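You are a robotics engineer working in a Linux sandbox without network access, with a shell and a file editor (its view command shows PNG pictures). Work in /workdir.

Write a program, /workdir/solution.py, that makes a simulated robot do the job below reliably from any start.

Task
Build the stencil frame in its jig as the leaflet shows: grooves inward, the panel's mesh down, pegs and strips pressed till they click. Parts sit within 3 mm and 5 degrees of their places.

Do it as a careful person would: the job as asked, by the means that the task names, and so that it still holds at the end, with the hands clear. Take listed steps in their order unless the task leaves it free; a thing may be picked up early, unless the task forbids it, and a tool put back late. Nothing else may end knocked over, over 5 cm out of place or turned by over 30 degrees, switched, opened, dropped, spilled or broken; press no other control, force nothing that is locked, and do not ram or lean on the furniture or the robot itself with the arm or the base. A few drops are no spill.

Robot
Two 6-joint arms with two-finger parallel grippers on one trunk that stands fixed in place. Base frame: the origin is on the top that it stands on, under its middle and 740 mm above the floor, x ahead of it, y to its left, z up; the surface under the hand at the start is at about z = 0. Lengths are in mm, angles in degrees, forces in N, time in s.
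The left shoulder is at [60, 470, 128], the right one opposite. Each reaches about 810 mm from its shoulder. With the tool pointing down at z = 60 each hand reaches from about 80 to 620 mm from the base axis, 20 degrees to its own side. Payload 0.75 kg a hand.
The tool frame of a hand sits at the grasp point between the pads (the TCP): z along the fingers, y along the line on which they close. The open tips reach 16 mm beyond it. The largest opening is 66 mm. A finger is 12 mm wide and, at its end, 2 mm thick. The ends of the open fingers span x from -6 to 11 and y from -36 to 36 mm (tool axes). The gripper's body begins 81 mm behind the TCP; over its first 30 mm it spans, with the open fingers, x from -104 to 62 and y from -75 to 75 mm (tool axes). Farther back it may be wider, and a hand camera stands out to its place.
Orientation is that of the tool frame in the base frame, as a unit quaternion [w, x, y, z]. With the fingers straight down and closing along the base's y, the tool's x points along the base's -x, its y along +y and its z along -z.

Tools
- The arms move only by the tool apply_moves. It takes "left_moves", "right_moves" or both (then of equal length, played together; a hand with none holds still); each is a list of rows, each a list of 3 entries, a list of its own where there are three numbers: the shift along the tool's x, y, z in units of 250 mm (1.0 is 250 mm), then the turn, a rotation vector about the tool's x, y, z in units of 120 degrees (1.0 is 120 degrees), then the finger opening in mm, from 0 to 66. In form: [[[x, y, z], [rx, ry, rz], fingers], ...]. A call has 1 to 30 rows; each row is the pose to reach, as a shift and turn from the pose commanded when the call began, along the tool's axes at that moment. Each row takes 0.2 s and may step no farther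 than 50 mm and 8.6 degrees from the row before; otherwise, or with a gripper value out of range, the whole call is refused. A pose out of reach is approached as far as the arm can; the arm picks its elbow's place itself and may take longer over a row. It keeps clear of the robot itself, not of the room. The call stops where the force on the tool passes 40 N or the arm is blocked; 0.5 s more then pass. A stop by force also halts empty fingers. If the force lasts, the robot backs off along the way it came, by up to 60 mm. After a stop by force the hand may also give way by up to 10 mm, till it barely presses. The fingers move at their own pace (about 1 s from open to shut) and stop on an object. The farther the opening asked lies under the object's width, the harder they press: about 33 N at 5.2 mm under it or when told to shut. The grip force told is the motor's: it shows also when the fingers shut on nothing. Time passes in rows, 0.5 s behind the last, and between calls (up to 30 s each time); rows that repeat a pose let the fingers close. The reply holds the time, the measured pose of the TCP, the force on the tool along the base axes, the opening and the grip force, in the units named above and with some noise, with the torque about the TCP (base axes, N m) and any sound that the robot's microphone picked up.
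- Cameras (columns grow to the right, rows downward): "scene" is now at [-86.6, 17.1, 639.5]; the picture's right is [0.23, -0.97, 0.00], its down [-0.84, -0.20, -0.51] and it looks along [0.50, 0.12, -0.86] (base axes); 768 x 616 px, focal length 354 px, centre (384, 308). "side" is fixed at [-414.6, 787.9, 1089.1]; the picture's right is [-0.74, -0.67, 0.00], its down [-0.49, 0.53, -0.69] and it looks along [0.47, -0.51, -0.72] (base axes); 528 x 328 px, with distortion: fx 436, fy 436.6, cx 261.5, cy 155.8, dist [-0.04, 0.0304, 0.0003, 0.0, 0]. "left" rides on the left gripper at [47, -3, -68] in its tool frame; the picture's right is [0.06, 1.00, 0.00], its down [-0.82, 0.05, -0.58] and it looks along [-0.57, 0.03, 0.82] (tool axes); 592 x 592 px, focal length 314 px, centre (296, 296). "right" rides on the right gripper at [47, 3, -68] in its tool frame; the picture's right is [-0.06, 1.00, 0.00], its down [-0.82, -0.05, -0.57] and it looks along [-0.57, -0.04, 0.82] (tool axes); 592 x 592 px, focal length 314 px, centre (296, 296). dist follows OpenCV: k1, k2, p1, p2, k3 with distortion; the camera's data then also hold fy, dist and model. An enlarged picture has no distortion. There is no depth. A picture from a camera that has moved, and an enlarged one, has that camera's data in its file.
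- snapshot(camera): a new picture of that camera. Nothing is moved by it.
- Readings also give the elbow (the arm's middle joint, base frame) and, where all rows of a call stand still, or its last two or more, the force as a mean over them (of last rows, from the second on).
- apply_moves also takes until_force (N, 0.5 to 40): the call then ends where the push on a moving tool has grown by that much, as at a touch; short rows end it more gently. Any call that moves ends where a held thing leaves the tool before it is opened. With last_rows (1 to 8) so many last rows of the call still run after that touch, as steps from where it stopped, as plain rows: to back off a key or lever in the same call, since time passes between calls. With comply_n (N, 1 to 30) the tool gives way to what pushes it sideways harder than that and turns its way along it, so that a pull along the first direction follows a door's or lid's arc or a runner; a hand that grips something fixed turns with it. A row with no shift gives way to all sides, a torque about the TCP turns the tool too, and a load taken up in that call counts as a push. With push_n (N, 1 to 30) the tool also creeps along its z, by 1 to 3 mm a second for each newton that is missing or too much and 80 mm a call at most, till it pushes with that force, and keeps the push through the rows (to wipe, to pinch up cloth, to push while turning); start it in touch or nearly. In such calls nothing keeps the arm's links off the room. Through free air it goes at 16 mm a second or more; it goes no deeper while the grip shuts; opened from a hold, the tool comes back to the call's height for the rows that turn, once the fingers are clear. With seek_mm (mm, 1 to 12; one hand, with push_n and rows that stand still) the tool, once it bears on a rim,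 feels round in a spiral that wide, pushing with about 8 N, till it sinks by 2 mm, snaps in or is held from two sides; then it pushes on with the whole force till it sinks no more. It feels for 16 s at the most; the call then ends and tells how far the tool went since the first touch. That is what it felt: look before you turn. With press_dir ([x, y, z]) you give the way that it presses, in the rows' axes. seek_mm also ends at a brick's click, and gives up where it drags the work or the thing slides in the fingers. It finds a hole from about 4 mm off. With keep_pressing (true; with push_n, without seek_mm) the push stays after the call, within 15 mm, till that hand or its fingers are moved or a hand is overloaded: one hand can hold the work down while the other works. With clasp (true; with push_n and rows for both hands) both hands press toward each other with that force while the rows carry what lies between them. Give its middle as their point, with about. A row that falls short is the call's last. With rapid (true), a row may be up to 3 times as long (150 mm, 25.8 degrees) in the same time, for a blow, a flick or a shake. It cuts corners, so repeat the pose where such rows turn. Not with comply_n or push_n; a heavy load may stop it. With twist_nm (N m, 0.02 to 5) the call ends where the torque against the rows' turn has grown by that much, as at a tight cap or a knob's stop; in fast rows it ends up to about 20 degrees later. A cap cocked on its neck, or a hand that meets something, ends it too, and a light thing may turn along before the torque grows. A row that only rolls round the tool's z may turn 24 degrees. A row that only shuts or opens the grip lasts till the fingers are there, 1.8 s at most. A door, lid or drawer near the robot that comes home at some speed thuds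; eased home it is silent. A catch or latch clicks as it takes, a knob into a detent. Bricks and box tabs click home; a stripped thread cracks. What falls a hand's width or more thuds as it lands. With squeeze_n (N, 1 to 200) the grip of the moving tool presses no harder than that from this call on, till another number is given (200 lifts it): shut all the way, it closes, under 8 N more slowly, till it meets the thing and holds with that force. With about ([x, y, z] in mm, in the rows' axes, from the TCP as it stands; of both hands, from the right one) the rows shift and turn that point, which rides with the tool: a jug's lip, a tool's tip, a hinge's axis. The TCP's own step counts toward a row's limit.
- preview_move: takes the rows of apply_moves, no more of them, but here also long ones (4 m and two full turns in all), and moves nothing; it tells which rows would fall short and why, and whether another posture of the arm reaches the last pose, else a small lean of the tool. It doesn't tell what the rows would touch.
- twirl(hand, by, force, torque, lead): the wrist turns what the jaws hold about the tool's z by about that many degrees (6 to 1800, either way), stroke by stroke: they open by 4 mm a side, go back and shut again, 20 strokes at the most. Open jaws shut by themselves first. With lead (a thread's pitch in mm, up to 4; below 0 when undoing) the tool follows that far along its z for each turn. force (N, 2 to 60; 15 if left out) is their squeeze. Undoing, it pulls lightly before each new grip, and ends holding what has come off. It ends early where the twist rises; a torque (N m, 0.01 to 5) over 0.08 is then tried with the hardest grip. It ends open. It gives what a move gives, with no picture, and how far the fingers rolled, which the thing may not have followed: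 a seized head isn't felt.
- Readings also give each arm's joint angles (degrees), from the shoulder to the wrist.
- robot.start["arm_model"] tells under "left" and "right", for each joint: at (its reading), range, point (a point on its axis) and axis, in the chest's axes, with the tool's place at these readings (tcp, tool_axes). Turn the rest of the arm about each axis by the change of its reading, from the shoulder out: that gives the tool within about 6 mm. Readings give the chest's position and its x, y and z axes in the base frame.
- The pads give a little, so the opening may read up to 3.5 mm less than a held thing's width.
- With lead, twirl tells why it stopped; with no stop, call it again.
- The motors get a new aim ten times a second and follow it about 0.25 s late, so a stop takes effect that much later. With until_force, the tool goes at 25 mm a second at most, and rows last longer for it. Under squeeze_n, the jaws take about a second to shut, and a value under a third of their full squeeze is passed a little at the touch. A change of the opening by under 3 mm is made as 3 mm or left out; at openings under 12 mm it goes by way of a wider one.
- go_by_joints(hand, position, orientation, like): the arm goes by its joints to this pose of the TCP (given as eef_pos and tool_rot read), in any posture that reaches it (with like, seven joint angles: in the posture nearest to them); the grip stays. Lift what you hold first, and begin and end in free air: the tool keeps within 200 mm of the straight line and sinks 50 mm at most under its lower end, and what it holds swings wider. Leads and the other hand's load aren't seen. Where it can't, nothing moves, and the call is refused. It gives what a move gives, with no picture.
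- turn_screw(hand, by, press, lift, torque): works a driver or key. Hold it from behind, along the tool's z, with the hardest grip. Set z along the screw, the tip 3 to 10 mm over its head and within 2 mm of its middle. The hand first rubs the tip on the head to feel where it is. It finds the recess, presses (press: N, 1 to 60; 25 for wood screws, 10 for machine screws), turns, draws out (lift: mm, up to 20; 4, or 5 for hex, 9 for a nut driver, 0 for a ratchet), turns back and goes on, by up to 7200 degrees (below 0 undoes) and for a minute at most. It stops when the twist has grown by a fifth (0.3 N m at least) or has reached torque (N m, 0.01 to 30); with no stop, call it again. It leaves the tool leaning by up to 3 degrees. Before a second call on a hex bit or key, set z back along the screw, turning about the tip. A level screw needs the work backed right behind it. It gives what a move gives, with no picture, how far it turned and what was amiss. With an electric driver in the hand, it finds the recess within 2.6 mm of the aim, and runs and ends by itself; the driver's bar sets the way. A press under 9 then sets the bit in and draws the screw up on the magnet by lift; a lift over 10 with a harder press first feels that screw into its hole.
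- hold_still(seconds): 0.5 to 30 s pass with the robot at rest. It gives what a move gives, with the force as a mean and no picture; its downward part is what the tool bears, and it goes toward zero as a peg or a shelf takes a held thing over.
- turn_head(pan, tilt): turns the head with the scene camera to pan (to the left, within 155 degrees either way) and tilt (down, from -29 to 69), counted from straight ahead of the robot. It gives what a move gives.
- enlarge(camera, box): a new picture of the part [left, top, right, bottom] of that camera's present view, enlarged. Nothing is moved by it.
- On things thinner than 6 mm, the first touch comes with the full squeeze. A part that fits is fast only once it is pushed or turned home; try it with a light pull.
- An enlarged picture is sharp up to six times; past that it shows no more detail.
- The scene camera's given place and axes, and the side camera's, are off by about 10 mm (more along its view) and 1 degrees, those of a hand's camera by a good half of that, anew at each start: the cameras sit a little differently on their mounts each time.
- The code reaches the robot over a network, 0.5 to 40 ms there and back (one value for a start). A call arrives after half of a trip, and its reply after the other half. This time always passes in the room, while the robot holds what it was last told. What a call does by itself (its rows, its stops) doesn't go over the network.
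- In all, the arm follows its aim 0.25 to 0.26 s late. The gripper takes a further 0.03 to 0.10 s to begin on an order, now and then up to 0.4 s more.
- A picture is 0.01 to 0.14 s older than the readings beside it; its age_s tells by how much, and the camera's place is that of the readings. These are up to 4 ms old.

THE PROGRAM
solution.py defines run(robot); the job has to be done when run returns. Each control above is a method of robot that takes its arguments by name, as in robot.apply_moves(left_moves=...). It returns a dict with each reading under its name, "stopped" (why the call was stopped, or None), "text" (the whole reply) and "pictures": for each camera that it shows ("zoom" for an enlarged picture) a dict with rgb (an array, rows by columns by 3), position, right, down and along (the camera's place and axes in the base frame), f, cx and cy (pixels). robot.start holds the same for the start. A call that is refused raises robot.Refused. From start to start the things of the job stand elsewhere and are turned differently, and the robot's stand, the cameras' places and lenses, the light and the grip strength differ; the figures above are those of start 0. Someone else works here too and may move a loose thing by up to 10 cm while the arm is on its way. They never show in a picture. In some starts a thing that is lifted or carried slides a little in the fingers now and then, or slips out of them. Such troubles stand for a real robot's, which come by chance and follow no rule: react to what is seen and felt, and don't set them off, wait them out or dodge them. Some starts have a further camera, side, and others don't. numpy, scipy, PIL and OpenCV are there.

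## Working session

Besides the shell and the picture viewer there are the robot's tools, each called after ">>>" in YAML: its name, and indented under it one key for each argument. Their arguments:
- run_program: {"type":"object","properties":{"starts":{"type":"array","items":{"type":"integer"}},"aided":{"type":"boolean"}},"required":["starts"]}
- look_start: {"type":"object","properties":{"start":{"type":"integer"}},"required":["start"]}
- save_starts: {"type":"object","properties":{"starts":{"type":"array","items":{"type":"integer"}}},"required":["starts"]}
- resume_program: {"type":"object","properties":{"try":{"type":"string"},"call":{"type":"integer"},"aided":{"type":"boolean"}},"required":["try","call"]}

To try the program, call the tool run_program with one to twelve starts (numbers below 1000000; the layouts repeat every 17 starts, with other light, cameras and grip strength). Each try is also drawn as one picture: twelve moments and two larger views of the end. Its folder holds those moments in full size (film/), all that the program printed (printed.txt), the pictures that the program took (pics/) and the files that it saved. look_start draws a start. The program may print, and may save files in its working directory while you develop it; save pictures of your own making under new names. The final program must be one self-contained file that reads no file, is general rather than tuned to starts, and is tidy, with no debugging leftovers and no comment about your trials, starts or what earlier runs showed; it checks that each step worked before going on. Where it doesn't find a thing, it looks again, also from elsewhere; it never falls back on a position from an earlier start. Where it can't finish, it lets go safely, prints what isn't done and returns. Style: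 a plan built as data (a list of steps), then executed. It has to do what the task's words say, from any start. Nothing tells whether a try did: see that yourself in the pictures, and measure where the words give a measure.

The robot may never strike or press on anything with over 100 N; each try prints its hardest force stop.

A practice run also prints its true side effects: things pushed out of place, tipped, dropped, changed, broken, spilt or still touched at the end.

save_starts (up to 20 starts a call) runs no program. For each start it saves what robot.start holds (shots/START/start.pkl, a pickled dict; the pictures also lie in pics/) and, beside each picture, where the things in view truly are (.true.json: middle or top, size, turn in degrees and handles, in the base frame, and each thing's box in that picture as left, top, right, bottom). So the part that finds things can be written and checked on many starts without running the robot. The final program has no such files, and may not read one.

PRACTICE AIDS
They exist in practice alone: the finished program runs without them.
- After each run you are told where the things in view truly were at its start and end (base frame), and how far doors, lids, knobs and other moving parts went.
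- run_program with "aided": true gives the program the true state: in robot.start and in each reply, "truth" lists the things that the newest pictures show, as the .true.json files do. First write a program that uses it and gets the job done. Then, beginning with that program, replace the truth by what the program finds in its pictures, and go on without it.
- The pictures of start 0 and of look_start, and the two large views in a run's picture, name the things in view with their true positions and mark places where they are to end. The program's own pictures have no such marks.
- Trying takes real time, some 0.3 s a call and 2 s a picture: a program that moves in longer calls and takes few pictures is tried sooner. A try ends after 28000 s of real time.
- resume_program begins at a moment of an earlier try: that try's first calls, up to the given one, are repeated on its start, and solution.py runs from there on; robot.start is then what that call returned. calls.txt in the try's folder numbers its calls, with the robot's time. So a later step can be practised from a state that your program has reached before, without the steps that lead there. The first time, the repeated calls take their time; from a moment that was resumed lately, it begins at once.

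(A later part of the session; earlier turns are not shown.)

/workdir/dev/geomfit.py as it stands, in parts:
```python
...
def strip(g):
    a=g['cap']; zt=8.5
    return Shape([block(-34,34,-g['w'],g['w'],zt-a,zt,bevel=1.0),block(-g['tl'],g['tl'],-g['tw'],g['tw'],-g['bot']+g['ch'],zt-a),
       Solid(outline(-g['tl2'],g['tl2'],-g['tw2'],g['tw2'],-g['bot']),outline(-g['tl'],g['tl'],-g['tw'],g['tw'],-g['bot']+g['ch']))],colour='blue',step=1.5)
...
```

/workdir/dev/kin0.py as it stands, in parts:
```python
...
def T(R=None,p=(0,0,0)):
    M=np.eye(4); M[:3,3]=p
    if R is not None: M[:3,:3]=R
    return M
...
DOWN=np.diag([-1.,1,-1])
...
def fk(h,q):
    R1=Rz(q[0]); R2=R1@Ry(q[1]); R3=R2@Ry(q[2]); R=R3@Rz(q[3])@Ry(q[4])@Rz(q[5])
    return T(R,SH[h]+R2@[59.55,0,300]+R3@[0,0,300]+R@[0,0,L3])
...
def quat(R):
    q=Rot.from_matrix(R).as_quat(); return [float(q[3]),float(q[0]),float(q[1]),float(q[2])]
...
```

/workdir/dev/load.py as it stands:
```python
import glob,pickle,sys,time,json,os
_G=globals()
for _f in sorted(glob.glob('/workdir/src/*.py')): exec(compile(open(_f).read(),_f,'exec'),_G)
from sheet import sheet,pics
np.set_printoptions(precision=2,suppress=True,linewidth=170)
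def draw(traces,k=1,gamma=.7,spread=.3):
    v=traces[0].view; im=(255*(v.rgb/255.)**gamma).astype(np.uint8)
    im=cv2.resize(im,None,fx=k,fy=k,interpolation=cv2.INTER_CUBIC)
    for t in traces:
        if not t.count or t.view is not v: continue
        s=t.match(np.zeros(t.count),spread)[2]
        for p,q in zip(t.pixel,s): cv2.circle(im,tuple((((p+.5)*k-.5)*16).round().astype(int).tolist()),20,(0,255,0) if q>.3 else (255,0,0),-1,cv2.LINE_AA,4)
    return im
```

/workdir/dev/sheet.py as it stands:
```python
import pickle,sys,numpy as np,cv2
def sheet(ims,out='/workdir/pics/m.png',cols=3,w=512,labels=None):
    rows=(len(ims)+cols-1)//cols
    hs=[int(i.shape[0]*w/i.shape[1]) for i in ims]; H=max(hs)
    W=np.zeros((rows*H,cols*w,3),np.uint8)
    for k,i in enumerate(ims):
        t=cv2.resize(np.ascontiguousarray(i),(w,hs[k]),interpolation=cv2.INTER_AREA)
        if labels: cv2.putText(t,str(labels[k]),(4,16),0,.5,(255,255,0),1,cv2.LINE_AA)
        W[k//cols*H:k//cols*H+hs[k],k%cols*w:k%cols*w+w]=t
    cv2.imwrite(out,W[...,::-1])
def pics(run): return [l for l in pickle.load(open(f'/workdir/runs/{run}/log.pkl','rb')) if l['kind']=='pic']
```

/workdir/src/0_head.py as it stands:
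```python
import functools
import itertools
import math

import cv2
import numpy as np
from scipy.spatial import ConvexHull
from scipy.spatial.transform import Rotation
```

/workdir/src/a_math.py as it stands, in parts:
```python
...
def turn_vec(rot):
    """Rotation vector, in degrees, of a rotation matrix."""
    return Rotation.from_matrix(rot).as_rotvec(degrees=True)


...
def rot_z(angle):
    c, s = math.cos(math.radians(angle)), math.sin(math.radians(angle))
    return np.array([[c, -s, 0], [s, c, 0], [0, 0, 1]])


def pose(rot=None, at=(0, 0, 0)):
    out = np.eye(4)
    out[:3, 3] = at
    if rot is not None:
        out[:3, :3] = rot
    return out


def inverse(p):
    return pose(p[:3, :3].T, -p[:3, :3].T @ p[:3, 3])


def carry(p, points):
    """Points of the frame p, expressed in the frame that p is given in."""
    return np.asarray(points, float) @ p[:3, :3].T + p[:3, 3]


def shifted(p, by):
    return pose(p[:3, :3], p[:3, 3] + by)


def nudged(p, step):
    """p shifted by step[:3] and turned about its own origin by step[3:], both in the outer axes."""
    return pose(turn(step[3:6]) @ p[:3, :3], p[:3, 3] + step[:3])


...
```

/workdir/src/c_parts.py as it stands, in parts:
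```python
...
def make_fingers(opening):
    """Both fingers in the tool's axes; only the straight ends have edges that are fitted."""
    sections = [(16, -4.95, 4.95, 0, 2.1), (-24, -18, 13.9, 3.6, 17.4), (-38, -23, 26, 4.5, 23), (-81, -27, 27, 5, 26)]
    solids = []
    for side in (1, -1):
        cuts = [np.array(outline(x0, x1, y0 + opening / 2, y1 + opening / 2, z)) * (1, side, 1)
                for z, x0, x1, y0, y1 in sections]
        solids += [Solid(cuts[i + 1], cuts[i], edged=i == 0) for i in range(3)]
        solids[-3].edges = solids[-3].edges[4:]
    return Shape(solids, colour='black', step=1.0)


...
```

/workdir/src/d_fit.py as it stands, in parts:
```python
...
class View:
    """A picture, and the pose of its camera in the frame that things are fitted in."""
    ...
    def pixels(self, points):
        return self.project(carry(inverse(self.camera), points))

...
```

```bash
cd /workdir && python3 - <<'EOF'
import re
s=open('src/c_parts.py').read()
s=s.replace("sections = [(16, -4.95, 4.95, 0, 2.1), (-24, -18, 13.9, 3.6, 17.4), (-38, -23, 26, 4.5, 23), (-81, -27, 27, 5, 26)]",
"sections = [(16, -1.45, 8.45, 0, 2.1), (-24, -15, 16.9, 3.6, 17.4), (-38, -20, 29, 4.5, 23), (-81, -25, 29, 5, 26)]")
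open('src/c_parts.py','w').write(s)
EOF
cat > src/e_arm.py <<'EOF'
# ---------------------------------------------------------------- arm kinematics

SHOULDER = np.array([60, 470, 128.])        # of the left arm; the right one is its mirror image
UPPER_ARM, UPPER_BEND = math.hypot(59.55, 300), math.degrees(math.atan2(59.55, 300))
FOREARM, HAND_LENGTH = 300.0, 199.74
JOINT_RANGE = np.array([[-100, -60, 14, -165, 14, -170], [100, 66, 160, 165, 121, 170.]])
ERROR_SIZE = np.r_[0.5, 0.5, 0.6, 1.5, 1.5, 1.5,        # joint zeros
                   6, 6, 2, 0.2, 0.2, 0.3,              # place of the arm's foot
                   1.5, 0.8, 1.2,                       # link lengths
                   0.4, 0.4, 0.4, 0.25, 0.25, 0.25,     # fingers on the wrist
                   4, 4, 4, 0.7, 0.7, 0.7]              # camera on the hand


def rotations(axis, angles):
    """A stack of rotations about one coordinate axis."""
    c, s = np.cos(np.radians(angles)), np.sin(np.radians(angles))
    out = np.zeros(np.shape(angles) + (3, 3))
    i, j = (axis + 1) % 3, (axis + 2) % 3
    out[..., axis, axis], out[..., i, i], out[..., j, j], out[..., i, j], out[..., j, i] = 1, c, c, -s, s
    return out


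class Arm:
    """Joint angles to tool poses and back, for stacks of them, with the given errors of build."""

    def __init__(self, side, errors=np.zeros(len(ERROR_SIZE))):
        self.side, self.errors = side, errors
        self.zeros = errors[:6]
        self.foot = nudged(pose(at=SHOULDER * (1, side, 1)), errors[6:12])
        self.stand_off, self.upper, self.fore = errors[12:15] + (0, UPPER_ARM, FOREARM)
        self.tip = nudged(pose(at=(0, 0, HAND_LENGTH)), errors[15:21])

    def chain(self, q):
        """Elbow, wrist and tool pose."""
        q = np.asarray(q, float) + self.zeros
        waist = rotations(2, q[..., 0])
        elbow = waist[..., 0] * self.stand_off + (waist @ rotations(1, q[..., 1] + UPPER_BEND))[..., 2] * self.upper
        fore = waist @ rotations(1, q[..., 1] + q[..., 2])
        wrist = np.zeros(q.shape[:-1] + (4, 4))
        wrist[..., :3, :3] = fore @ rotations(2, q[..., 3]) @ rotations(1, q[..., 4]) @ rotations(2, q[..., 5])
        wrist[..., :3, 3], wrist[..., 3, 3] = elbow + fore[..., 2] * self.fore, 1
        wrist = self.foot @ wrist
        return carry(self.foot, elbow), wrist[..., :3, 3], wrist @ self.tip

    def tool(self, q):
        return self.chain(q)[2]

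    def joints(self, tool):
        """The angles with the elbow up and the wrist bent down; NaN where the arm is too short."""
        wrist = inverse(self.foot) @ tool @ inverse(self.tip)
        x, y, z = np.moveaxis(wrist[..., :3, 3], -1, 0)
        out = np.hypot(x, y) - self.stand_off
        cosine = (out ** 2 + z ** 2 - self.upper ** 2 - self.fore ** 2) / (2 * self.upper * self.fore)
        bend = np.arccos(np.where(np.abs(cosine) < 1, cosine, np.nan))
        lift = np.arctan2(out, z) - np.arctan2(self.fore * np.sin(bend), self.upper + self.fore * cosine)
        waist, lift, bend = np.degrees(np.arctan2(y, x)), np.degrees(lift), np.degrees(bend)
        w = rotations(1, -lift - bend) @ rotations(2, -waist) @ wrist[..., :3, :3]
        hand = np.degrees([np.arctan2(w[..., 1, 2], w[..., 0, 2]), np.arccos(np.clip(w[..., 2, 2], -1, 1)),
                           np.arctan2(w[..., 2, 1], -w[..., 2, 0])])
        return np.stack([waist, lift - UPPER_BEND, bend + UPPER_BEND, *hand], -1) - self.zeros

    def slopes(self, q, point=(0, 0, 0)):
        """How a point of the tool shifts and turns for a degree of each joint."""
        tools = self.tool(q + np.vstack([np.zeros(6), 0.01 * np.eye(6)])) @ pose(at=point)
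        return np.array([gap(tools[0], t) for t in tools[1:]]).T / 0.01

    def weight_on_joints(self, q):
        """The torque of gravity on each joint, in N m."""
        elbow, wrist, tool = self.chain(q[..., None, :] + np.vstack([np.zeros(6), 0.01 * np.eye(6)]))
        energy = 7.9 * elbow[..., 2] + 7.9 * wrist[..., 2] + 3.5 * tool[..., 2, 3]
        return (energy[..., :1] - energy[..., 1:]) / 1000 / math.radians(0.01)


def joint_room(q):
    """Degrees to the nearest joint limit; below 0 for postures that can't be taken."""
    return np.nan_to_num(np.minimum(q - JOINT_RANGE[0], JOINT_RANGE[1] - q).min(-1), nan=-99)
EOF
cat > src/g_hand.py <<'EOF'
# ---------------------------------------------------------------- driving one arm

SAG = np.array([0, 0.21, 0.12, 0.65, 0.5, 0])               # degrees for each N m of the arm's weight
STICKING = np.array([0.18, 0.62, 0.58, 0.2, 0.3, 0.27])     # degrees that a joint trails its command
SCATTER = np.array([0.1, 0.14, 0.2, 0.15, 0.18, 0.18])      # how exactly a joint goes where it is sent
STIFFNESS = np.array([2.0, 2.0, 2.5, 0.9, 0.9, 0.5])        # N m for each degree
JOINT_SETS = np.array(list(itertools.product((False, True), repeat=6)))[1:]


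class Hand:
    """One arm: keeps track of its command, and makes up for the sag and friction of its joints."""

    def __init__(self, robot, name):
        self.robot, self.name = robot, name
        self.side = 1 if name == 'left' else -1
        self.signs = np.array([-1, 1, 1, -1, 1, -1]) if name == 'left' else np.ones(6)
        self.nominal = self.arm = Arm(self.side)
        self.learnt = np.zeros((3, 6))
        self.asked = 66.0
        self.read(robot.start)
        self.command = self.nominal.tool(self.q)

    def read(self, reply):
        """Takes the joint angles that agree best with all readings."""
        self.reply = reply
        q = np.delete(reply[self.name + '_joint angles'], 2) * self.signs
        told = pose(Rotation.from_quat(np.roll(reply[self.name + '_tool_rot'], -1)).as_matrix(), reply[self.name + '_eef_pos'])
        trust = np.array([1, 1, 1, 1.2, 1.2, 1.2])
        rows = np.vstack([self.nominal.slopes(q) * trust[:, None], 1.6 * np.eye(6)])
        self.q = q + np.linalg.lstsq(rows, np.r_[gap(self.nominal.tool(q), told) * trust, np.zeros(6)], rcond=None)[0]
        self.opening = reply[self.name + '_grip_width']

    @property
    def tool(self):
        return self.arm.tool(self.q)

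    def trail(self, q, way):
        """How far the joints end from their command after going up (1), down (-1) or nowhere (0)."""
        weight = self.nominal.weight_on_joints(q)
        sticking = STICKING + np.abs(weight) * (0, 0.087, 0, 0.1, 0.1, 0)
        drift = self.learnt[1] + self.learnt[2] * (way > 0) + self.learnt[0] * (way < 0)
        return SAG * weight - way * sticking + drift

    def send(self, commands, **how):
        """Plays commanded joint angles, one set a row."""
        poses = self.nominal.tool(np.array(commands))
        for first in range(0, len(poses), 30):
            steps = inverse(self.command) @ poses[first:first + 30]
            rows = [[(s[:3, 3] / 250).tolist(), (turn_vec(s[:3, :3]) / 120).tolist(), float(self.asked)] for s in steps]
            self.read(self.robot.apply_moves(**{self.name + '_moves': rows}, **how))
            self.command = self.command @ steps[-1]
            if self.reply['stopped']:
                return False
        return True

    def follow(self, path, **how):
        """Takes the joints through the postures of a path, one a row."""
        path = np.array(path)
        moves = np.diff(np.vstack([self.q, path]), axis=0)
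        ways = np.sign(moves) * (np.abs(np.cumsum(moves[::-1], 0)[::-1]) + np.abs(np.cumsum(moves, 0)) > 0.2)
        done = self.send(path - self.trail(path, ways), **how)
        if done:
            self.learn(path[-1], ways[-1], 0.5)
        return done

    def learn(self, goal, way, gain):
        miss = np.clip(self.q - goal, -1, 1)
        self.learnt[0] += gain * miss * (way < 0)
        self.learnt[2] += gain * miss * (way > 0)

    def settle(self, goal, point, slack, tries=10, log=None):
        """Brings a point of the tool to its goal, within slack, by the fewest and finest joints."""
        for attempt in range(tries + 1):
            miss = gap(self.tool @ pose(at=point), goal @ pose(at=point)) / slack
            if log is not None: log.append(dict(miss=miss * slack, q=self.q.copy(), cmd=self.nominal.joints(self.command)))
            if norm(miss) < 1 or attempt == tries:
                return norm(miss) < 1
            slopes = self.arm.slopes(self.q, point) / np.array(slack)[:, None]
            best = None
            for used in JOINT_SETS:
                step = np.zeros(6)
                step[used] = np.linalg.lstsq(slopes[:, used], miss, rcond=None)[0]
                cost = norm(miss - slopes @ step) ** 2 + norm(slopes * SCATTER * used) ** 2
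                if best is None or cost < best[0]:
                    best = cost, step
            aim, way = self.q + best[1], np.sign(best[1])
            if log is not None: log[-1]['step'] = best[1]
            self.send([aim - self.trail(aim, way)])
            self.learn(aim, way, 0.6)
EOF
cat > dev/build.py <<'EOF'
import glob,sys
extra=sys.argv[1:]
head=open('/workdir/src/0_head.py').read()
body=[open(f).read().strip('\n') for f in sorted(glob.glob('/workdir/src/*.py'))[1:]]
txt=head.strip('\n')+'\n\n\n'+'\n\n\n'.join(body)+'\n'
for e in extra: txt+='\n\n'+open(e).read()
open('/workdir/solution.py','w').write(txt); print(len(txt.splitlines()),'lines')
EOF
cat > exp/servo.py <<'EOF'
import sys,pickle; sys.path.insert(0,'/workdir/dev'); import kin0
def goj(h,M):
    q=h.nominal.joints(M)
    h.read(h.robot.go_by_joints(hand=h.name,position=M[:3,3].tolist(),orientation=kin0.quat(M[:3,:3]),like=np.insert(q*h.signs,2,0).tolist())); h.command=M.copy()
def run(robot):
    H={n:Hand(robot,n) for n in('left','right')}; rng=np.random.default_rng(0); out=dict(pics=[],servo=[])
    for h in H.values():
        goj(h,pose(rot_z(15*h.side)@DOWN,[311,537*h.side,300]))
    robot.turn_head(pan=0,tilt=52)
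    p=robot.snapshot(camera='scene')['pictures']['scene']; out['scene']=p; v=View(p)
    px=v.pixels(np.array([(x,y,0) for x in(60,680) for y in(-680,720)])); lo=np.maximum(px.min(0),0).astype(int); hi=np.minimum(px.max(0),v.size).astype(int)
    for x in range(lo[0],hi[0],192):
        for y in range(lo[1],hi[1],154):
            x0=min(x,768-192); out['pics'].append(robot.enlarge(camera='scene',box=[int(x0),int(y),int(x0+192),int(y+154)])['pictures']['zoom'])
    if robot.start['head pan, tilt'][0]>10:
      h=H['right']
      for k in range(14):
        M=pose(rot_z(rng.uniform(-60,150))@DOWN,[rng.uniform(280,430),rng.uniform(-250,-40),110])
        qa=h.arm.joints(shifted(M,[0,0,40])); n=int(abs(qa-h.q).max()/4)+2
        h.follow([h.q+(qa-h.q)*(i+1)/n for i in range(n)]); log=[]
        h.follow([h.arm.joints(shifted(M,[0,0,z])) for z in (30,20,10,4,0)])
        h.settle(M,(0,0,25),[.4,.4,1.5,1,1,.4],tries=8,log=log)
        log2=[]
        h.follow([h.arm.joints(shifted(h.tool,[0,0,-z])) for z in (2,4,6)]); log2=gap(h.tool,shifted(M,[0,0,-6]))
        out['servo'].append((log,log2,h.learnt.copy()))
    pickle.dump(out,open('log.pkl','wb'))
EOF
python3 dev/build.py exp/servo.py; cd dev; python3 - <<'EOF'
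from load import *
import kin0
a=Arm(1); q=np.array([[10,20,60,15,80,-100.],[-50,-20,120,-15,40,100.]]); T=a.tool(q); print(abs(T[0]-kin0.fk('left',q[0])).max(), a.joints(T), a.weight_on_joints(q))
a=Arm(-1,np.random.randn(27)*ERROR_SIZE); print(a.joints(a.tool(q)))
EOF
```

```text
656 lines
1.7053025658242404e-13 [[  10.   20.   60.   15.   80. -100.]
 [ -50.  -20.  120.  -15.   40.  100.]] [[ 0.    6.66  3.6  -0.18  0.23  0.  ]
 [ 0.    2.92  3.82  0.11  0.43  0.  ]]
[[  10.   20.   60.   15.   80. -100.]
 [ -50.  -20.  120.  -15.   40.  100.]]
```

>>> run_program:
  starts: [0,1,2,3,4,5,6,7,8,9,10,11]

```text
start 0: the program crashed; ended at 82 s after 65 calls; force stops 0; side effects: none; picture: runs/009_start0/film.png
truly, at the start (base frame, mm): long frame bar middle [233.0, 467.0, 19.0], turned 97.0 degrees; short frame bar middle [448.0, -215.0, 19.0], turned -90.0 degrees; long frame bar middle [299.0, 380.0, 19.0], turned -90.0 degrees; short frame bar middle [510.0, -215.0, 19.0], turned -90.0 degrees; stencil panel middle [501.0, 436.0, 19.0], turned -39.0 degrees; corner peg middle [153.0, -102.0, 9.0], turned 139.0 degrees; corner peg middle [142.0, -178.0, 9.0], turned -147.0 degrees; corner peg middle [243.0, -349.0, 18.0], turned 122.0 degrees; corner peg middle [295.0, -289.0, 25.0], turned -106.0 degrees; locking strip middle [295.0, -155.0, 21.0], turned -90.0 degrees; locking strip middle [348.0, -357.0, 18.0], turned 144.0 degrees; locking strip middle [342.0, -155.0, 21.0], turned -90.0 degrees; locking strip middle [593.0, -218.0, 9.0], turned -170.0 degrees; locking strip middle [166.0, -326.0, 9.0], turned 2.0 degrees; locking strip middle [389.0, -275.0, 21.0], turned -90.0 degrees; frame jig middle [370.0, 80.0, 21.0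], turned -90.0 degrees
truly, at the end (base frame, mm): long frame bar middle [233.0, 467.0, 19.0], turned 97.0 degrees; short frame bar middle [448.0, -215.0, 19.0], turned -90.0 degrees; long frame bar middle [299.0, 380.0, 19.0], turned -90.0 degrees; short frame bar middle [510.0, -215.0, 19.0], turned -90.0 degrees; stencil panel middle [501.0, 436.0, 19.0], turned -39.0 degrees; corner peg middle [153.0, -102.0, 9.0], turned 139.0 degrees; corner peg middle [142.0, -178.0, 9.0], turned -147.0 degrees; corner peg middle [243.0, -349.0, 18.0], turned 122.0 degrees; corner peg middle [295.0, -289.0, 25.0], turned -106.0 degrees; locking strip middle [295.0, -155.0, 21.0], turned -90.0 degrees; locking strip middle [348.0, -357.0, 18.0], turned 144.0 degrees; locking strip middle [342.0, -155.0, 21.0], turned -90.0 degrees; locking strip middle [593.0, -218.0, 9.0], turned -170.0 degrees; locking strip middle [166.0, -326.0, 9.0], turned 2.0 degrees; locking strip middle [389.0, -275.0, 21.0], turned -90.0 degrees; frame parts board middle [370.0, 80.0, 12.0], turned -90.0 degrees
Traceback (most recent call last):
  File "solution.py", line 651, in run
    h.follow([h.arm.joints(shifted(M,[0,0,z])) for z in (30,20,10,4,0)])
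    ~~~~~~~~^^^^^^^^^^^^^^^^^^^^^^^^^^^^^^^^^^^^^^^^^^^^^^^^^^^^^^^^^^^^
  File "solution.py", line 600, in follow
    done = self.send(path - self.trail(path, ways), **how)
  File "solution.py", line 589, in send
    self.read(self.robot.apply_moves(**{self.name + '_moves': rows}, **how))
              ~~~~~~~~~~~~~~~~~~~~~~^^^^^^^^^^^^^^^^^^^^^^^^^^^^^^^^^^^^^^^
Refused: row 1 steps farther than a row can; nothing moved

start 1: the program ran to its end; ended at 5 s after 12 calls; force stops 0; side effects: none; picture: runs/009_start1/film.png
truly, at the start (base frame, mm): long frame bar middle [239.0, 458.0, 19.0], turned -85.0 degrees; short frame bar middle [448.0, -215.0, 19.0], turned -90.0 degrees; long frame bar middle [299.0, 380.0, 19.0], turned -90.0 degrees; short frame bar middle [581.0, -224.0, 15.0], turned 22.0 degrees; stencil panel middle [518.0, 430.0, 19.0], turned 80.0 degrees; corner peg middle [269.0, -129.0, 18.0], turned -43.0 degrees; corner peg middle [192.0, -283.0, 9.0], turned 162.0 degrees; corner peg middle [363.0, -300.0, 18.0], turned -23.0 degrees; corner peg middle [166.0, -363.0, 9.0], turned -22.0 degrees; locking strip middle [134.0, -151.0, 9.0], turned -11.0 degrees; locking strip middle [295.0, -275.0, 21.0], turned -90.0 degrees; locking strip middle [365.0, -125.0, 18.0], turned -86.0 degrees; locking strip middle [305.0, -390.0, 8.0], turned 124.0 degrees; locking strip middle [392.0, -370.0, 15.0], turned 46.0 degrees; locking strip middle [168.0, -251.0, 9.0], turned -89.0 degrees; frame jig middle [370.0, 80.0, 21.0], turned -90.0 degrees
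truly, at the end (base frame, mm): long frame bar middle [239.0, 458.0, 19.0], turned -85.0 degrees; short frame bar middle [448.0, -215.0, 19.0], turned -90.0 degrees; long frame bar middle [299.0, 380.0, 19.0], turned -90.0 degrees; short frame bar middle [581.0, -224.0, 15.0], turned 22.0 degrees; stencil panel middle [518.0, 430.0, 19.0], turned 80.0 degrees; corner peg middle [269.0, -129.0, 18.0], turned -43.0 degrees; corner peg middle [192.0, -283.0, 9.0], turned 162.0 degrees; corner peg middle [363.0, -300.0, 18.0], turned -23.0 degrees; corner peg middle [166.0, -363.0, 9.0], turned -22.0 degrees; locking strip middle [134.0, -151.0, 9.0], turned -11.0 degrees; locking strip middle [295.0, -275.0, 21.0], turned -90.0 degrees; locking strip middle [365.0, -125.0, 18.0], turned -86.0 degrees; locking strip middle [305.0, -390.0, 8.0], turned 124.0 degrees; locking strip middle [392.0, -370.0, 15.0], turned 46.0 degrees; locking strip middle [168.0, -251.0, 9.0], turned -89.0 degrees

start 2: the program ran to its end; ended at 6 s after 12 calls; force stops 0; side effects: none; picture: runs/009_start2/film.png
truly, at the start (base frame, mm): long frame bar middle [235.0, 380.0, 19.0], turned -90.0 degrees; short frame bar middle [448.0, -215.0, 19.0], turned -90.0 degrees; long frame bar middle [299.0, 380.0, 19.0], turned -90.0 degrees; short frame bar middle [598.0, -252.0, 10.0], turned -123.0 degrees; stencil panel middle [440.0, 380.0, 19.0], turned -90.0 degrees; corner peg middle [210.0, -134.0, 18.0], turned -85.0 degrees; corner peg middle [205.0, -340.0, 18.0], turned 59.0 degrees; corner peg middle [393.0, -101.0, 18.0], turned -49.0 degrees; corner peg middle [262.0, -234.0, 18.0], turned -77.0 degrees; locking strip middle [159.0, -167.0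, 9.0], turned -62.0 degrees; locking strip middle [293.0, -391.0, 9.0], turned 7.0 degrees; locking strip middle [342.0, -155.0, 21.0], turned -90.0 degrees; locking strip middle [366.0, -228.0, 17.0], turned 7.0 degrees; locking strip middle [170.0, -252.0, 9.0], turned 130.0 degrees; locking strip middle [432.0, -396.0, 9.0], turned 12.0 degrees; frame jig middle [370.0, 80.0, 21.0], turned -90.0 degrees
truly, at the end (base frame, mm): long frame bar middle [235.0, 380.0, 19.0], turned -90.0 degrees; short frame bar middle [448.0, -215.0, 19.0], turned -90.0 degrees; long frame bar middle [299.0, 380.0, 19.0], turned -90.0 degrees; short frame bar middle [598.0, -252.0, 10.0], turned -123.0 degrees; stencil panel middle [440.0, 380.0, 19.0], turned -90.0 degrees; corner peg middle [210.0, -134.0, 18.0], turned -85.0 degrees; corner peg middle [205.0, -340.0, 18.0], turned 59.0 degrees; corner peg middle [393.0, -101.0, 18.0], turned -49.0 degrees; corner peg middle [262.0, -234.0, 18.0], turned -77.0 degrees; locking strip middle [159.0, -167.0, 9.0], turned -62.0 degrees; locking strip middle [293.0, -391.0, 9.0], turned 7.0 degrees; locking strip middle [342.0, -155.0, 21.0], turned -90.0 degrees; locking strip middle [366.0, -228.0, 17.0], turned 7.0 degrees; locking strip middle [170.0, -252.0, 9.0], turned 130.0 degrees; locking strip middle [432.0, -396.0, 9.0], turned 12.0 degrees

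start 3: the program ran to its end; ended at 5 s after 12 calls; force stops 0; side effects: none; picture: runs/009_start3/film.png
truly, at the start (base frame, mm): long frame bar middle [136.0, 291.0, 16.0], turned -160.0 degrees; short frame bar middle [448.0, -265.0, 19.0], turned -90.0 degrees; long frame bar middle [299.0, 330.0, 19.0], turned -90.0 degrees; short frame bar middle [510.0, -265.0, 19.0], turned -90.0 degrees; stencil panel middle [476.0, 333.0, 19.0], turned -3.0 degrees; corner peg middle [201.0, -110.0, 12.0], turned -167.0 degrees; corner peg middle [469.0, -398.0, 18.0], turned 150.0 degrees; corner peg middle [271.0, -450.0, 9.0], turned -92.0 degrees; corner peg middle [236.0, -427.0, 15.0], turned -13.0 degrees; locking strip middle [295.0, -205.0, 21.0], turned -90.0 degrees; locking strip middle [340.0, -442.0, 8.0], turned 133.0 degrees; locking strip middle [158.0, -235.0, 9.0], turned 25.0 degrees; locking strip middle [342.0, -325.0, 21.0], turned -90.0 degrees; locking strip middle [576.0, -248.0, 9.0], turned 91.0 degrees; locking strip middle [158.0, -358.0, 9.0], turned 9.0 degrees; frame jig middle [370.0, 30.0, 21.0], turned -90.0 degrees
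truly, at the end (base frame, mm): long frame bar middle [136.0, 291.0, 16.0], turned -160.0 degrees; short frame bar middle [448.0, -265.0, 19.0], turned -90.0 degrees; long frame bar middle [299.0, 330.0, 19.0], turned -90.0 degrees; short frame bar middle [510.0, -265.0, 19.0], turned -90.0 degrees; stencil panel middle [476.0, 333.0, 19.0], turned -3.0 degrees; corner peg middle [201.0, -110.0, 12.0], turned -167.0 degrees; corner peg middle [469.0, -398.0, 18.0], turned 150.0 degrees; corner peg middle [271.0, -450.0, 9.0], turned -92.0 degrees; corner peg middle [236.0, -427.0, 15.0], turned -13.0 degrees; locking strip middle [295.0, -205.0, 21.0], turned -90.0 degrees; locking strip middle [340.0, -442.0, 8.0], turned 133.0 degrees; locking strip middle [158.0, -235.0, 9.0], turned 25.0 degrees; locking strip middle [342.0, -325.0, 21.0], turned -90.0 degrees; locking strip middle [576.0, -248.0, 9.0], turned 91.0 degrees; locking strip middle [158.0, -358.0, 9.0], turned 9.0 degrees

start 4: the program ran to its end; ended at 5 s after 12 calls; force stops 0; side effects: none; picture: runs/009_start4/film.png
truly, at the start (base frame, mm): long frame bar middle [230.0, 356.0, 19.0], turned -91.0 degrees; short frame bar middle [448.0, -265.0, 19.0], turned -90.0 degrees; long frame bar middle [299.0, 330.0, 19.0], turned -90.0 degrees; short frame bar middle [585.0, -229.0, 15.0], turned 12.0 degrees; stencil panel middle [495.0, 328.0, 19.0], turned 178.0 degrees; corner peg middle [159.0, -152.0, 9.0], turned -86.0 degrees; corner peg middle [235.0, -428.0, 9.0], turned -11.0 degrees; corner peg middle [195.0, -228.0, 15.0], turned 71.0 degrees; corner peg middle [164.0, -325.0, 15.0], turned -129.0 degrees; locking strip middle [295.0, -205.0,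 21.0], turned -90.0 degrees; locking strip middle [313.0, -385.0, 17.0], turned -95.0 degrees; locking strip middle [523.0, -355.0, 18.0], turned -28.0 degrees; locking strip middle [182.0, -398.0, 9.0], turned 124.0 degrees; locking strip middle [389.0, -205.0, 21.0], turned -90.0 degrees; locking strip middle [313.0, -297.0, 21.0], turned -56.0 degrees; frame jig middle [370.0, 30.0, 21.0], turned -90.0 degrees
truly, at the end (base frame, mm): long frame bar middle [230.0, 356.0, 19.0], turned -91.0 degrees; short frame bar middle [448.0, -265.0, 19.0], turned -90.0 degrees; long frame bar middle [299.0, 330.0, 19.0], turned -90.0 degrees; short frame bar middle [585.0, -229.0, 15.0], turned 12.0 degrees; stencil panel middle [495.0, 328.0, 19.0], turned 178.0 degrees; corner peg middle [159.0, -152.0, 9.0], turned -86.0 degrees; corner peg middle [235.0, -428.0, 9.0], turned -11.0 degrees; corner peg middle [195.0, -228.0, 15.0], turned 71.0 degrees; corner peg middle [164.0, -325.0, 15.0], turned -129.0 degrees; locking strip middle [295.0, -205.0, 21.0], turned -90.0 degrees; locking strip middle [313.0, -385.0, 17.0], turned -95.0 degrees; locking strip middle [523.0, -355.0, 18.0], turned -28.0 degrees; locking strip middle [182.0, -398.0, 9.0], turned 124.0 degrees; locking strip middle [389.0, -205.0, 21.0], turned -90.0 degrees; locking strip middle [313.0, -297.0, 21.0], turned -56.0 degrees

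start 5: the program crashed; ended at 75 s after 67 calls; force stops 0; side effects: none; picture: runs/009_start5/film.png
truly, at the start (base frame, mm): long frame bar middle [213.0, 467.0, 19.0], turned -88.0 degrees; short frame bar middle [448.0, -115.0, 19.0], turned -90.0 degrees; long frame bar middle [299.0, 480.0, 19.0], turned -90.0 degrees; short frame bar middle [561.0, -187.0, 10.0], turned -90.0 degrees; stencil panel middle [492.0, 511.0, 19.0], turned 161.0 degrees; corner peg middle [164.0, 13.0, 9.0], turned 167.0 degrees; corner peg middle [382.0, -235.0, 18.0], turned -40.0 degrees; corner peg middle [395.0, -115.0, 18.0], turned 83.0 degrees; corner peg middle [160.0, -237.0, 8.0], turned 64.0 degrees; locking strip middle [295.0, -55.0, 21.0], turned -90.0 degrees; locking strip middle [168.0, -102.0, 9.0], turned -31.0 degrees; locking strip middle [342.0, -55.0, 21.0], turned -90.0 degrees; locking strip middle [342.0, -175.0, 21.0], turned -90.0 degrees; locking strip middle [389.0, -55.0, 21.0], turned -90.0 degrees; locking strip middle [281.0, -249.0, 18.0], turned -133.0 degrees; frame jig middle [370.0, 180.0, 21.0], turned -90.0 degrees
truly, at the end (base frame, mm): long frame bar middle [213.0, 467.0, 19.0], turned -88.0 degrees; short frame bar middle [448.0, -115.0, 19.0], turned -90.0 degrees; long frame bar middle [299.0, 480.0, 19.0], turned -90.0 degrees; short frame bar middle [561.0, -187.0, 10.0], turned -90.0 degrees; stencil panel middle [492.0, 511.0, 19.0], turned 161.0 degrees; corner peg middle [164.0, 13.0, 9.0], turned 167.0 degrees; corner peg middle [382.0, -235.0, 18.0], turned -40.0 degrees; corner peg middle [395.0, -115.0, 18.0], turned 83.0 degrees; corner peg middle [160.0, -237.0, 8.0], turned 64.0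 degrees; locking strip middle [295.0, -55.0, 21.0], turned -90.0 degrees; locking strip middle [168.0, -102.0, 9.0], turned -31.0 degrees; locking strip middle [342.0, -55.0, 21.0], turned -90.0 degrees; locking strip middle [342.0, -175.0, 21.0], turned -90.0 degrees; locking strip middle [389.0, -55.0, 21.0], turned -90.0 degrees; locking strip middle [281.0, -249.0, 18.0], turned -133.0 degrees; frame parts board middle [370.0, 180.0, 12.0], turned -90.0 degrees
Traceback (most recent call last):
  File "solution.py", line 650, in run
    h.follow([h.q+(qa-h.q)*(i+1)/n for i in range(n)]); log=[]
    ~~~~~~~~^^^^^^^^^^^^^^^^^^^^^^^^^^^^^^^^^^^^^^^^^^
  File "solution.py", line 600, in follow
    done = self.send(path - self.trail(path, ways), **how)
  File "solution.py", line 589, in send
    self.read(self.robot.apply_moves(**{self.name + '_moves': rows}, **how))
              ~~~~~~~~~~~~~~~~~~~~~~^^^^^^^^^^^^^^^^^^^^^^^^^^^^^^^^^^^^^^^
Refused: row 1 steps farther than a row can; nothing moved

start 6: the program ran to its end; ended at 4 s after 12 calls; force stops 0; side effects: none; picture: runs/009_start6/film.png
truly, at the start (base frame, mm): long frame bar middle [102.0, 177.0, 10.0], turned -99.0 degrees; short frame bar middle [448.0, -415.0, 19.0], turned -90.0 degrees; long frame bar middle [299.0, 245.0, 19.0], turned 102.0 degrees; short frame bar middle [581.0, -426.0, 15.0], turned 140.0 degrees; stencil panel middle [503.0, 212.0, 19.0], turned -90.0 degrees; corner peg middle [144.0, -265.0, 8.0], turned -25.0 degrees; corner peg middle [210.0, -424.0, 18.0], turned 169.0 degrees; corner peg middle [326.0, -306.0, 18.0], turned -51.0 degrees; corner peg middle [194.0, -494.0, 15.0], turned -67.0 degrees; locking strip middle [138.0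, -350.0, 9.0], turned -33.0 degrees; locking strip middle [200.0, -588.0, 9.0], turned -1.0 degrees; locking strip middle [275.0, -495.0, 17.0], turned -78.0 degrees; locking strip middle [275.0, -376.0, 17.0], turned -97.0 degrees; locking strip middle [389.0, -355.0, 21.0], turned -90.0 degrees; locking strip middle [327.0, -529.0, 17.0], turned 93.0 degrees; frame jig middle [370.0, -120.0, 21.0], turned -90.0 degrees
truly, at the end (base frame, mm): long frame bar middle [102.0, 177.0, 10.0], turned -99.0 degrees; short frame bar middle [448.0, -415.0, 19.0], turned -90.0 degrees; long frame bar middle [299.0, 245.0, 19.0], turned 102.0 degrees; short frame bar middle [581.0, -426.0, 15.0], turned 140.0 degrees; stencil panel middle [503.0, 212.0, 19.0], turned -90.0 degrees; corner peg middle [144.0, -265.0, 8.0], turned -25.0 degrees; corner peg middle [210.0, -424.0, 18.0], turned 169.0 degrees; corner peg middle [326.0, -306.0, 18.0], turned -51.0 degrees; corner peg middle [194.0, -494.0, 15.0], turned -67.0 degrees; locking strip middle [138.0, -350.0, 9.0], turned -33.0 degrees; locking strip middle [200.0, -588.0, 9.0], turned -1.0 degrees; locking strip middle [275.0, -495.0, 17.0], turned -78.0 degrees; locking strip middle [275.0, -376.0, 17.0], turned -97.0 degrees; locking strip middle [389.0, -355.0, 21.0], turned -90.0 degrees; locking strip middle [327.0, -529.0, 17.0], turned 93.0 degrees

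start 7: the program ran to its end; ended at 5 s after 12 calls; force stops 0; side effects: none; picture: runs/009_start7/film.png
truly, at the start (base frame, mm): long frame bar middle [199.0, 389.0, 18.0], turned -98.0 degrees; short frame bar middle [448.0, -215.0, 19.0], turned -90.0 degrees; long frame bar middle [299.0, 380.0, 19.0], turned -90.0 degrees; short frame bar middle [583.0, -227.0, 15.0], turned 137.0 degrees; stencil panel middle [457.0, 473.0, 19.0], turned -165.0 degrees; corner peg middle [138.0, -144.0, 9.0], turned -116.0 degrees; corner peg middle [406.0, -364.0, 12.0], turned -89.0 degrees; corner peg middle [261.0, -351.0, 18.0], turned -144.0 degrees; corner peg middle [274.0, -293.0, 18.0], turned -40.0 degrees; locking strip middle [295.0, -155.0, 21.0], turned -90.0 degrees; locking strip middle [325.0, -381.0, 14.0], turned 64.0 degrees; locking strip middle [170.0, -260.0, 8.0], turned -142.0 degrees; locking strip middle [342.0, -275.0, 21.0], turned -90.0 degrees; locking strip middle [389.0, -155.0, 21.0], turned -90.0 degrees; locking strip middle [184.0, -386.0, 9.0], turned -37.0 degrees; frame jig middle [370.0, 80.0, 21.0], turned -90.0 degrees
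truly, at the end (base frame, mm): long frame bar middle [199.0, 389.0, 18.0], turned -98.0 degrees; short frame bar middle [448.0, -215.0, 19.0], turned -90.0 degrees; long frame bar middle [299.0, 380.0, 19.0], turned -90.0 degrees; short frame bar middle [583.0, -227.0, 15.0], turned 137.0 degrees; stencil panel middle [457.0, 473.0, 19.0], turned -165.0 degrees; corner peg middle [138.0, -144.0, 9.0], turned -116.0 degrees; corner peg middle [406.0, -364.0, 12.0], turned -89.0 degrees; corner peg middle [261.0, -351.0, 18.0], turned -144.0 degrees; corner peg middle [274.0, -293.0, 18.0], turned -40.0 degrees; locking strip middle [295.0, -155.0, 21.0], turned -90.0 degrees; locking strip middle [325.0, -381.0, 14.0], turned 64.0 degrees; locking strip middle [170.0, -260.0, 8.0], turned -142.0 degrees; locking strip middle [342.0, -275.0, 21.0], turned -90.0 degrees; locking strip middle [389.0, -155.0, 21.0], turned -90.0 degrees; locking strip middle [184.0, -386.0, 9.0], turned -37.0 degrees

start 8: the program ran to its end; ended at 5 s after 12 calls; force stops 0; side effects: none; picture: runs/009_start8/film.png
truly, at the start (base frame, mm): long frame bar middle [210.0, 359.0, 19.0], turned -87.0 degrees; short frame bar middle [471.0, -205.0, 19.0], turned 81.0 degrees; long frame bar middle [299.0, 380.0, 19.0], turned -90.0 degrees; short frame bar middle [554.0, -295.0, 16.0], turned 79.0 degrees; stencil panel middle [450.0, 463.0, 19.0], turned 131.0 degrees; corner peg middle [135.0, -126.0, 9.0], turned -47.0 degrees; corner peg middle [243.0, -394.0, 9.0], turned -33.0 degrees; corner peg middle [150.0, -346.0, 8.0], turned 145.0 degrees; corner peg middle [258.0, -278.0, 18.0], turned -148.0 degrees; locking strip middle [295.0, -155.0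, 21.0], turned -90.0 degrees; locking strip middle [295.0, -353.0, 18.0], turned 71.0 degrees; locking strip middle [184.0, -312.0, 12.0], turned -93.0 degrees; locking strip middle [182.0, -203.0, 8.0], turned 95.0 degrees; locking strip middle [396.0, -376.0, 14.0], turned 116.0 degrees; locking strip middle [389.0, -275.0, 21.0], turned -90.0 degrees; frame jig middle [370.0, 80.0, 21.0], turned -90.0 degrees
truly, at the end (base frame, mm): long frame bar middle [210.0, 359.0, 19.0], turned -87.0 degrees; short frame bar middle [471.0, -205.0, 19.0], turned 81.0 degrees; long frame bar middle [299.0, 380.0, 19.0], turned -90.0 degrees; short frame bar middle [554.0, -295.0, 16.0], turned 79.0 degrees; stencil panel middle [450.0, 463.0, 19.0], turned 131.0 degrees; corner peg middle [135.0, -126.0, 9.0], turned -47.0 degrees; corner peg middle [243.0, -394.0, 9.0], turned -33.0 degrees; corner peg middle [150.0, -346.0, 8.0], turned 145.0 degrees; corner peg middle [258.0, -278.0, 18.0], turned -148.0 degrees; locking strip middle [295.0, -155.0, 21.0], turned -90.0 degrees; locking strip middle [295.0, -353.0, 18.0], turned 71.0 degrees; locking strip middle [184.0, -312.0, 12.0], turned -93.0 degrees; locking strip middle [182.0, -203.0, 8.0], turned 95.0 degrees; locking strip middle [396.0, -376.0, 14.0], turned 116.0 degrees; locking strip middle [389.0, -275.0, 21.0], turned -90.0 degrees

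start 9: the program ran to its end; ended at 5 s after 12 calls; force stops 0; side effects: none; picture: runs/009_start9/film.png
truly, at the start (base frame, mm): long frame bar middle [235.0, 380.0, 19.0], turned -90.0 degrees; short frame bar middle [448.0, -215.0, 19.0], turned -90.0 degrees; long frame bar middle [299.0, 380.0, 19.0], turned -90.0 degrees; short frame bar middle [554.0, -246.0, 15.0], turned 98.0 degrees; stencil panel middle [445.0, 440.0, 19.0], turned 97.0 degrees; corner peg middle [226.0, -79.0, 18.0], turned -80.0 degrees; corner peg middle [396.0, -94.0, 18.0], turned -117.0 degrees; corner peg middle [328.0, -352.0, 18.0], turned 44.0 degrees; corner peg middle [229.0, -328.0, 18.0], turned -82.0 degrees; locking strip middle [157.0, -145.0, 9.0], turned 72.0 degrees; locking strip middle [142.0, -242.0, 9.0], turned -138.0 degrees; locking strip middle [148.0, -350.0, 9.0], turned 153.0 degrees; locking strip middle [307.0, -201.0, 17.0], turned 7.0 degrees; locking strip middle [399.0, -209.0, 20.0], turned -98.0 degrees; locking strip middle [252.0, -389.0, 8.0], turned -146.0 degrees; frame jig middle [370.0, 80.0, 21.0], turned -90.0 degrees
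truly, at the end (base frame, mm): long frame bar middle [235.0, 380.0, 19.0], turned -90.0 degrees; short frame bar middle [448.0, -215.0, 19.0], turned -90.0 degrees; long frame bar middle [299.0, 380.0, 19.0], turned -90.0 degrees; short frame bar middle [554.0, -246.0, 15.0], turned 98.0 degrees; stencil panel middle [445.0, 440.0, 19.0], turned 97.0 degrees; corner peg middle [226.0, -79.0, 18.0], turned -80.0 degrees; corner peg middle [396.0, -94.0, 18.0], turned -117.0 degrees; corner peg middle [328.0, -352.0, 18.0], turned 44.0 degrees; corner peg middle [229.0, -328.0, 18.0], turned -82.0 degrees; locking strip middle [157.0, -145.0, 9.0], turned 72.0 degrees; locking strip middle [142.0, -242.0, 9.0], turned -138.0 degrees; locking strip middle [148.0, -350.0, 9.0], turned 153.0 degrees; locking strip middle [307.0, -201.0, 17.0], turned 7.0 degrees; locking strip middle [399.0, -209.0, 20.0], turned -98.0 degrees; locking strip middle [252.0, -389.0, 8.0], turned -146.0 degrees

start 10: the program ran to its end; ended at 6 s after 12 calls; force stops 0; side effects: none; picture: runs/009_start10/film.png
truly, at the start (base frame, mm): long frame bar middle [235.0, 380.0, 19.0], turned -90.0 degrees; short frame bar middle [448.0, -215.0, 19.0], turned -90.0 degrees; long frame bar middle [299.0, 380.0, 19.0], turned -90.0 degrees; short frame bar middle [609.0, -256.0, 10.0], turned -78.0 degrees; stencil panel middle [457.0, 463.0, 19.0], turned 96.0 degrees; corner peg middle [183.0, -72.0, 8.0], turned -153.0 degrees; corner peg middle [309.0, -324.0, 18.0], turned -96.0 degrees; corner peg middle [246.0, -376.0, 8.0], turned 126.0 degrees; corner peg middle [275.0, -235.0, 18.0], turned 128.0 degrees; locking strip middle [174.0, -120.0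, 9.0], turned -159.0 degrees; locking strip middle [154.0, -213.0, 9.0], turned 134.0 degrees; locking strip middle [342.0, -155.0, 21.0], turned -90.0 degrees; locking strip middle [180.0, -355.0, 9.0], turned -43.0 degrees; locking strip middle [389.0, -155.0, 21.0], turned -90.0 degrees; locking strip middle [499.0, -320.0, 18.0], turned 76.0 degrees; frame jig middle [370.0, 80.0, 21.0], turned -90.0 degrees
truly, at the end (base frame, mm): long frame bar middle [235.0, 380.0, 19.0], turned -90.0 degrees; short frame bar middle [448.0, -215.0, 19.0], turned -90.0 degrees; long frame bar middle [299.0, 380.0, 19.0], turned -90.0 degrees; short frame bar middle [609.0, -256.0, 10.0], turned -78.0 degrees; stencil panel middle [457.0, 463.0, 19.0], turned 96.0 degrees; corner peg middle [183.0, -72.0, 8.0], turned -153.0 degrees; corner peg middle [309.0, -324.0, 18.0], turned -96.0 degrees; corner peg middle [246.0, -376.0, 8.0], turned 126.0 degrees; corner peg middle [275.0, -235.0, 18.0], turned 128.0 degrees; locking strip middle [174.0, -120.0, 9.0], turned -159.0 degrees; locking strip middle [154.0, -213.0, 9.0], turned 134.0 degrees; locking strip middle [342.0, -155.0, 21.0], turned -90.0 degrees; locking strip middle [180.0, -355.0, 9.0], turned -43.0 degrees; locking strip middle [389.0, -155.0, 21.0], turned -90.0 degrees; locking strip middle [499.0, -320.0, 18.0], turned 76.0 degrees

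start 11: the program ran to its end; ended at 6 s after 12 calls; force stops 0; side effects: none; picture: runs/009_start11/film.png
truly, at the start (base frame, mm): long frame bar middle [222.0, 404.0, 19.0], turned -90.0 degrees; short frame bar middle [448.0, -215.0, 19.0], turned -90.0 degrees; long frame bar middle [299.0, 380.0, 19.0], turned -90.0 degrees; short frame bar middle [510.0, -215.0, 19.0], turned -90.0 degrees; stencil panel middle [490.0, 461.0, 19.0], turned 152.0 degrees; corner peg middle [175.0, -105.0, 9.0], turned -3.0 degrees; corner peg middle [190.0, -340.0, 9.0], turned 105.0 degrees; corner peg middle [178.0, -282.0, 9.0], turned 173.0 degrees; corner peg middle [226.0, -381.0, 8.0], turned -46.0 degrees; locking strip middle [149.0, -114.0, 9.0], turned -58.0 degrees; locking strip middle [341.0, -216.0, 18.0], turned -180.0 degrees; locking strip middle [315.0, -103.0, 17.0], turned 8.0 degrees; locking strip middle [289.0, -389.0, 9.0], turned 146.0 degrees; locking strip middle [580.0, -182.0, 9.0], turned 126.0 degrees; locking strip middle [396.0, -347.0, 18.0], turned 89.0 degrees; frame jig middle [370.0, 80.0, 21.0], turned -90.0 degrees
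truly, at the end (base frame, mm): long frame bar middle [222.0, 404.0, 19.0], turned -90.0 degrees; short frame bar middle [448.0, -215.0, 19.0], turned -90.0 degrees; long frame bar middle [299.0, 380.0, 19.0], turned -90.0 degrees; short frame bar middle [510.0, -215.0, 19.0], turned -90.0 degrees; stencil panel middle [490.0, 461.0, 19.0], turned 152.0 degrees; corner peg middle [175.0, -105.0, 9.0], turned -3.0 degrees; corner peg middle [190.0, -340.0, 9.0], turned 105.0 degrees; corner peg middle [178.0, -282.0, 9.0], turned 173.0 degrees; corner peg middle [226.0, -381.0, 8.0], turned -46.0 degrees; locking strip middle [149.0, -114.0, 9.0], turned -58.0 degrees; locking strip middle [341.0, -216.0, 18.0], turned -180.0 degrees; locking strip middle [315.0, -103.0, 17.0], turned 8.0 degrees; locking strip middle [289.0, -389.0, 9.0], turned 146.0 degrees; locking strip middle [580.0, -182.0, 9.0], turned 126.0 degrees; locking strip middle [396.0, -347.0, 18.0], turned 89.0 degrees
```

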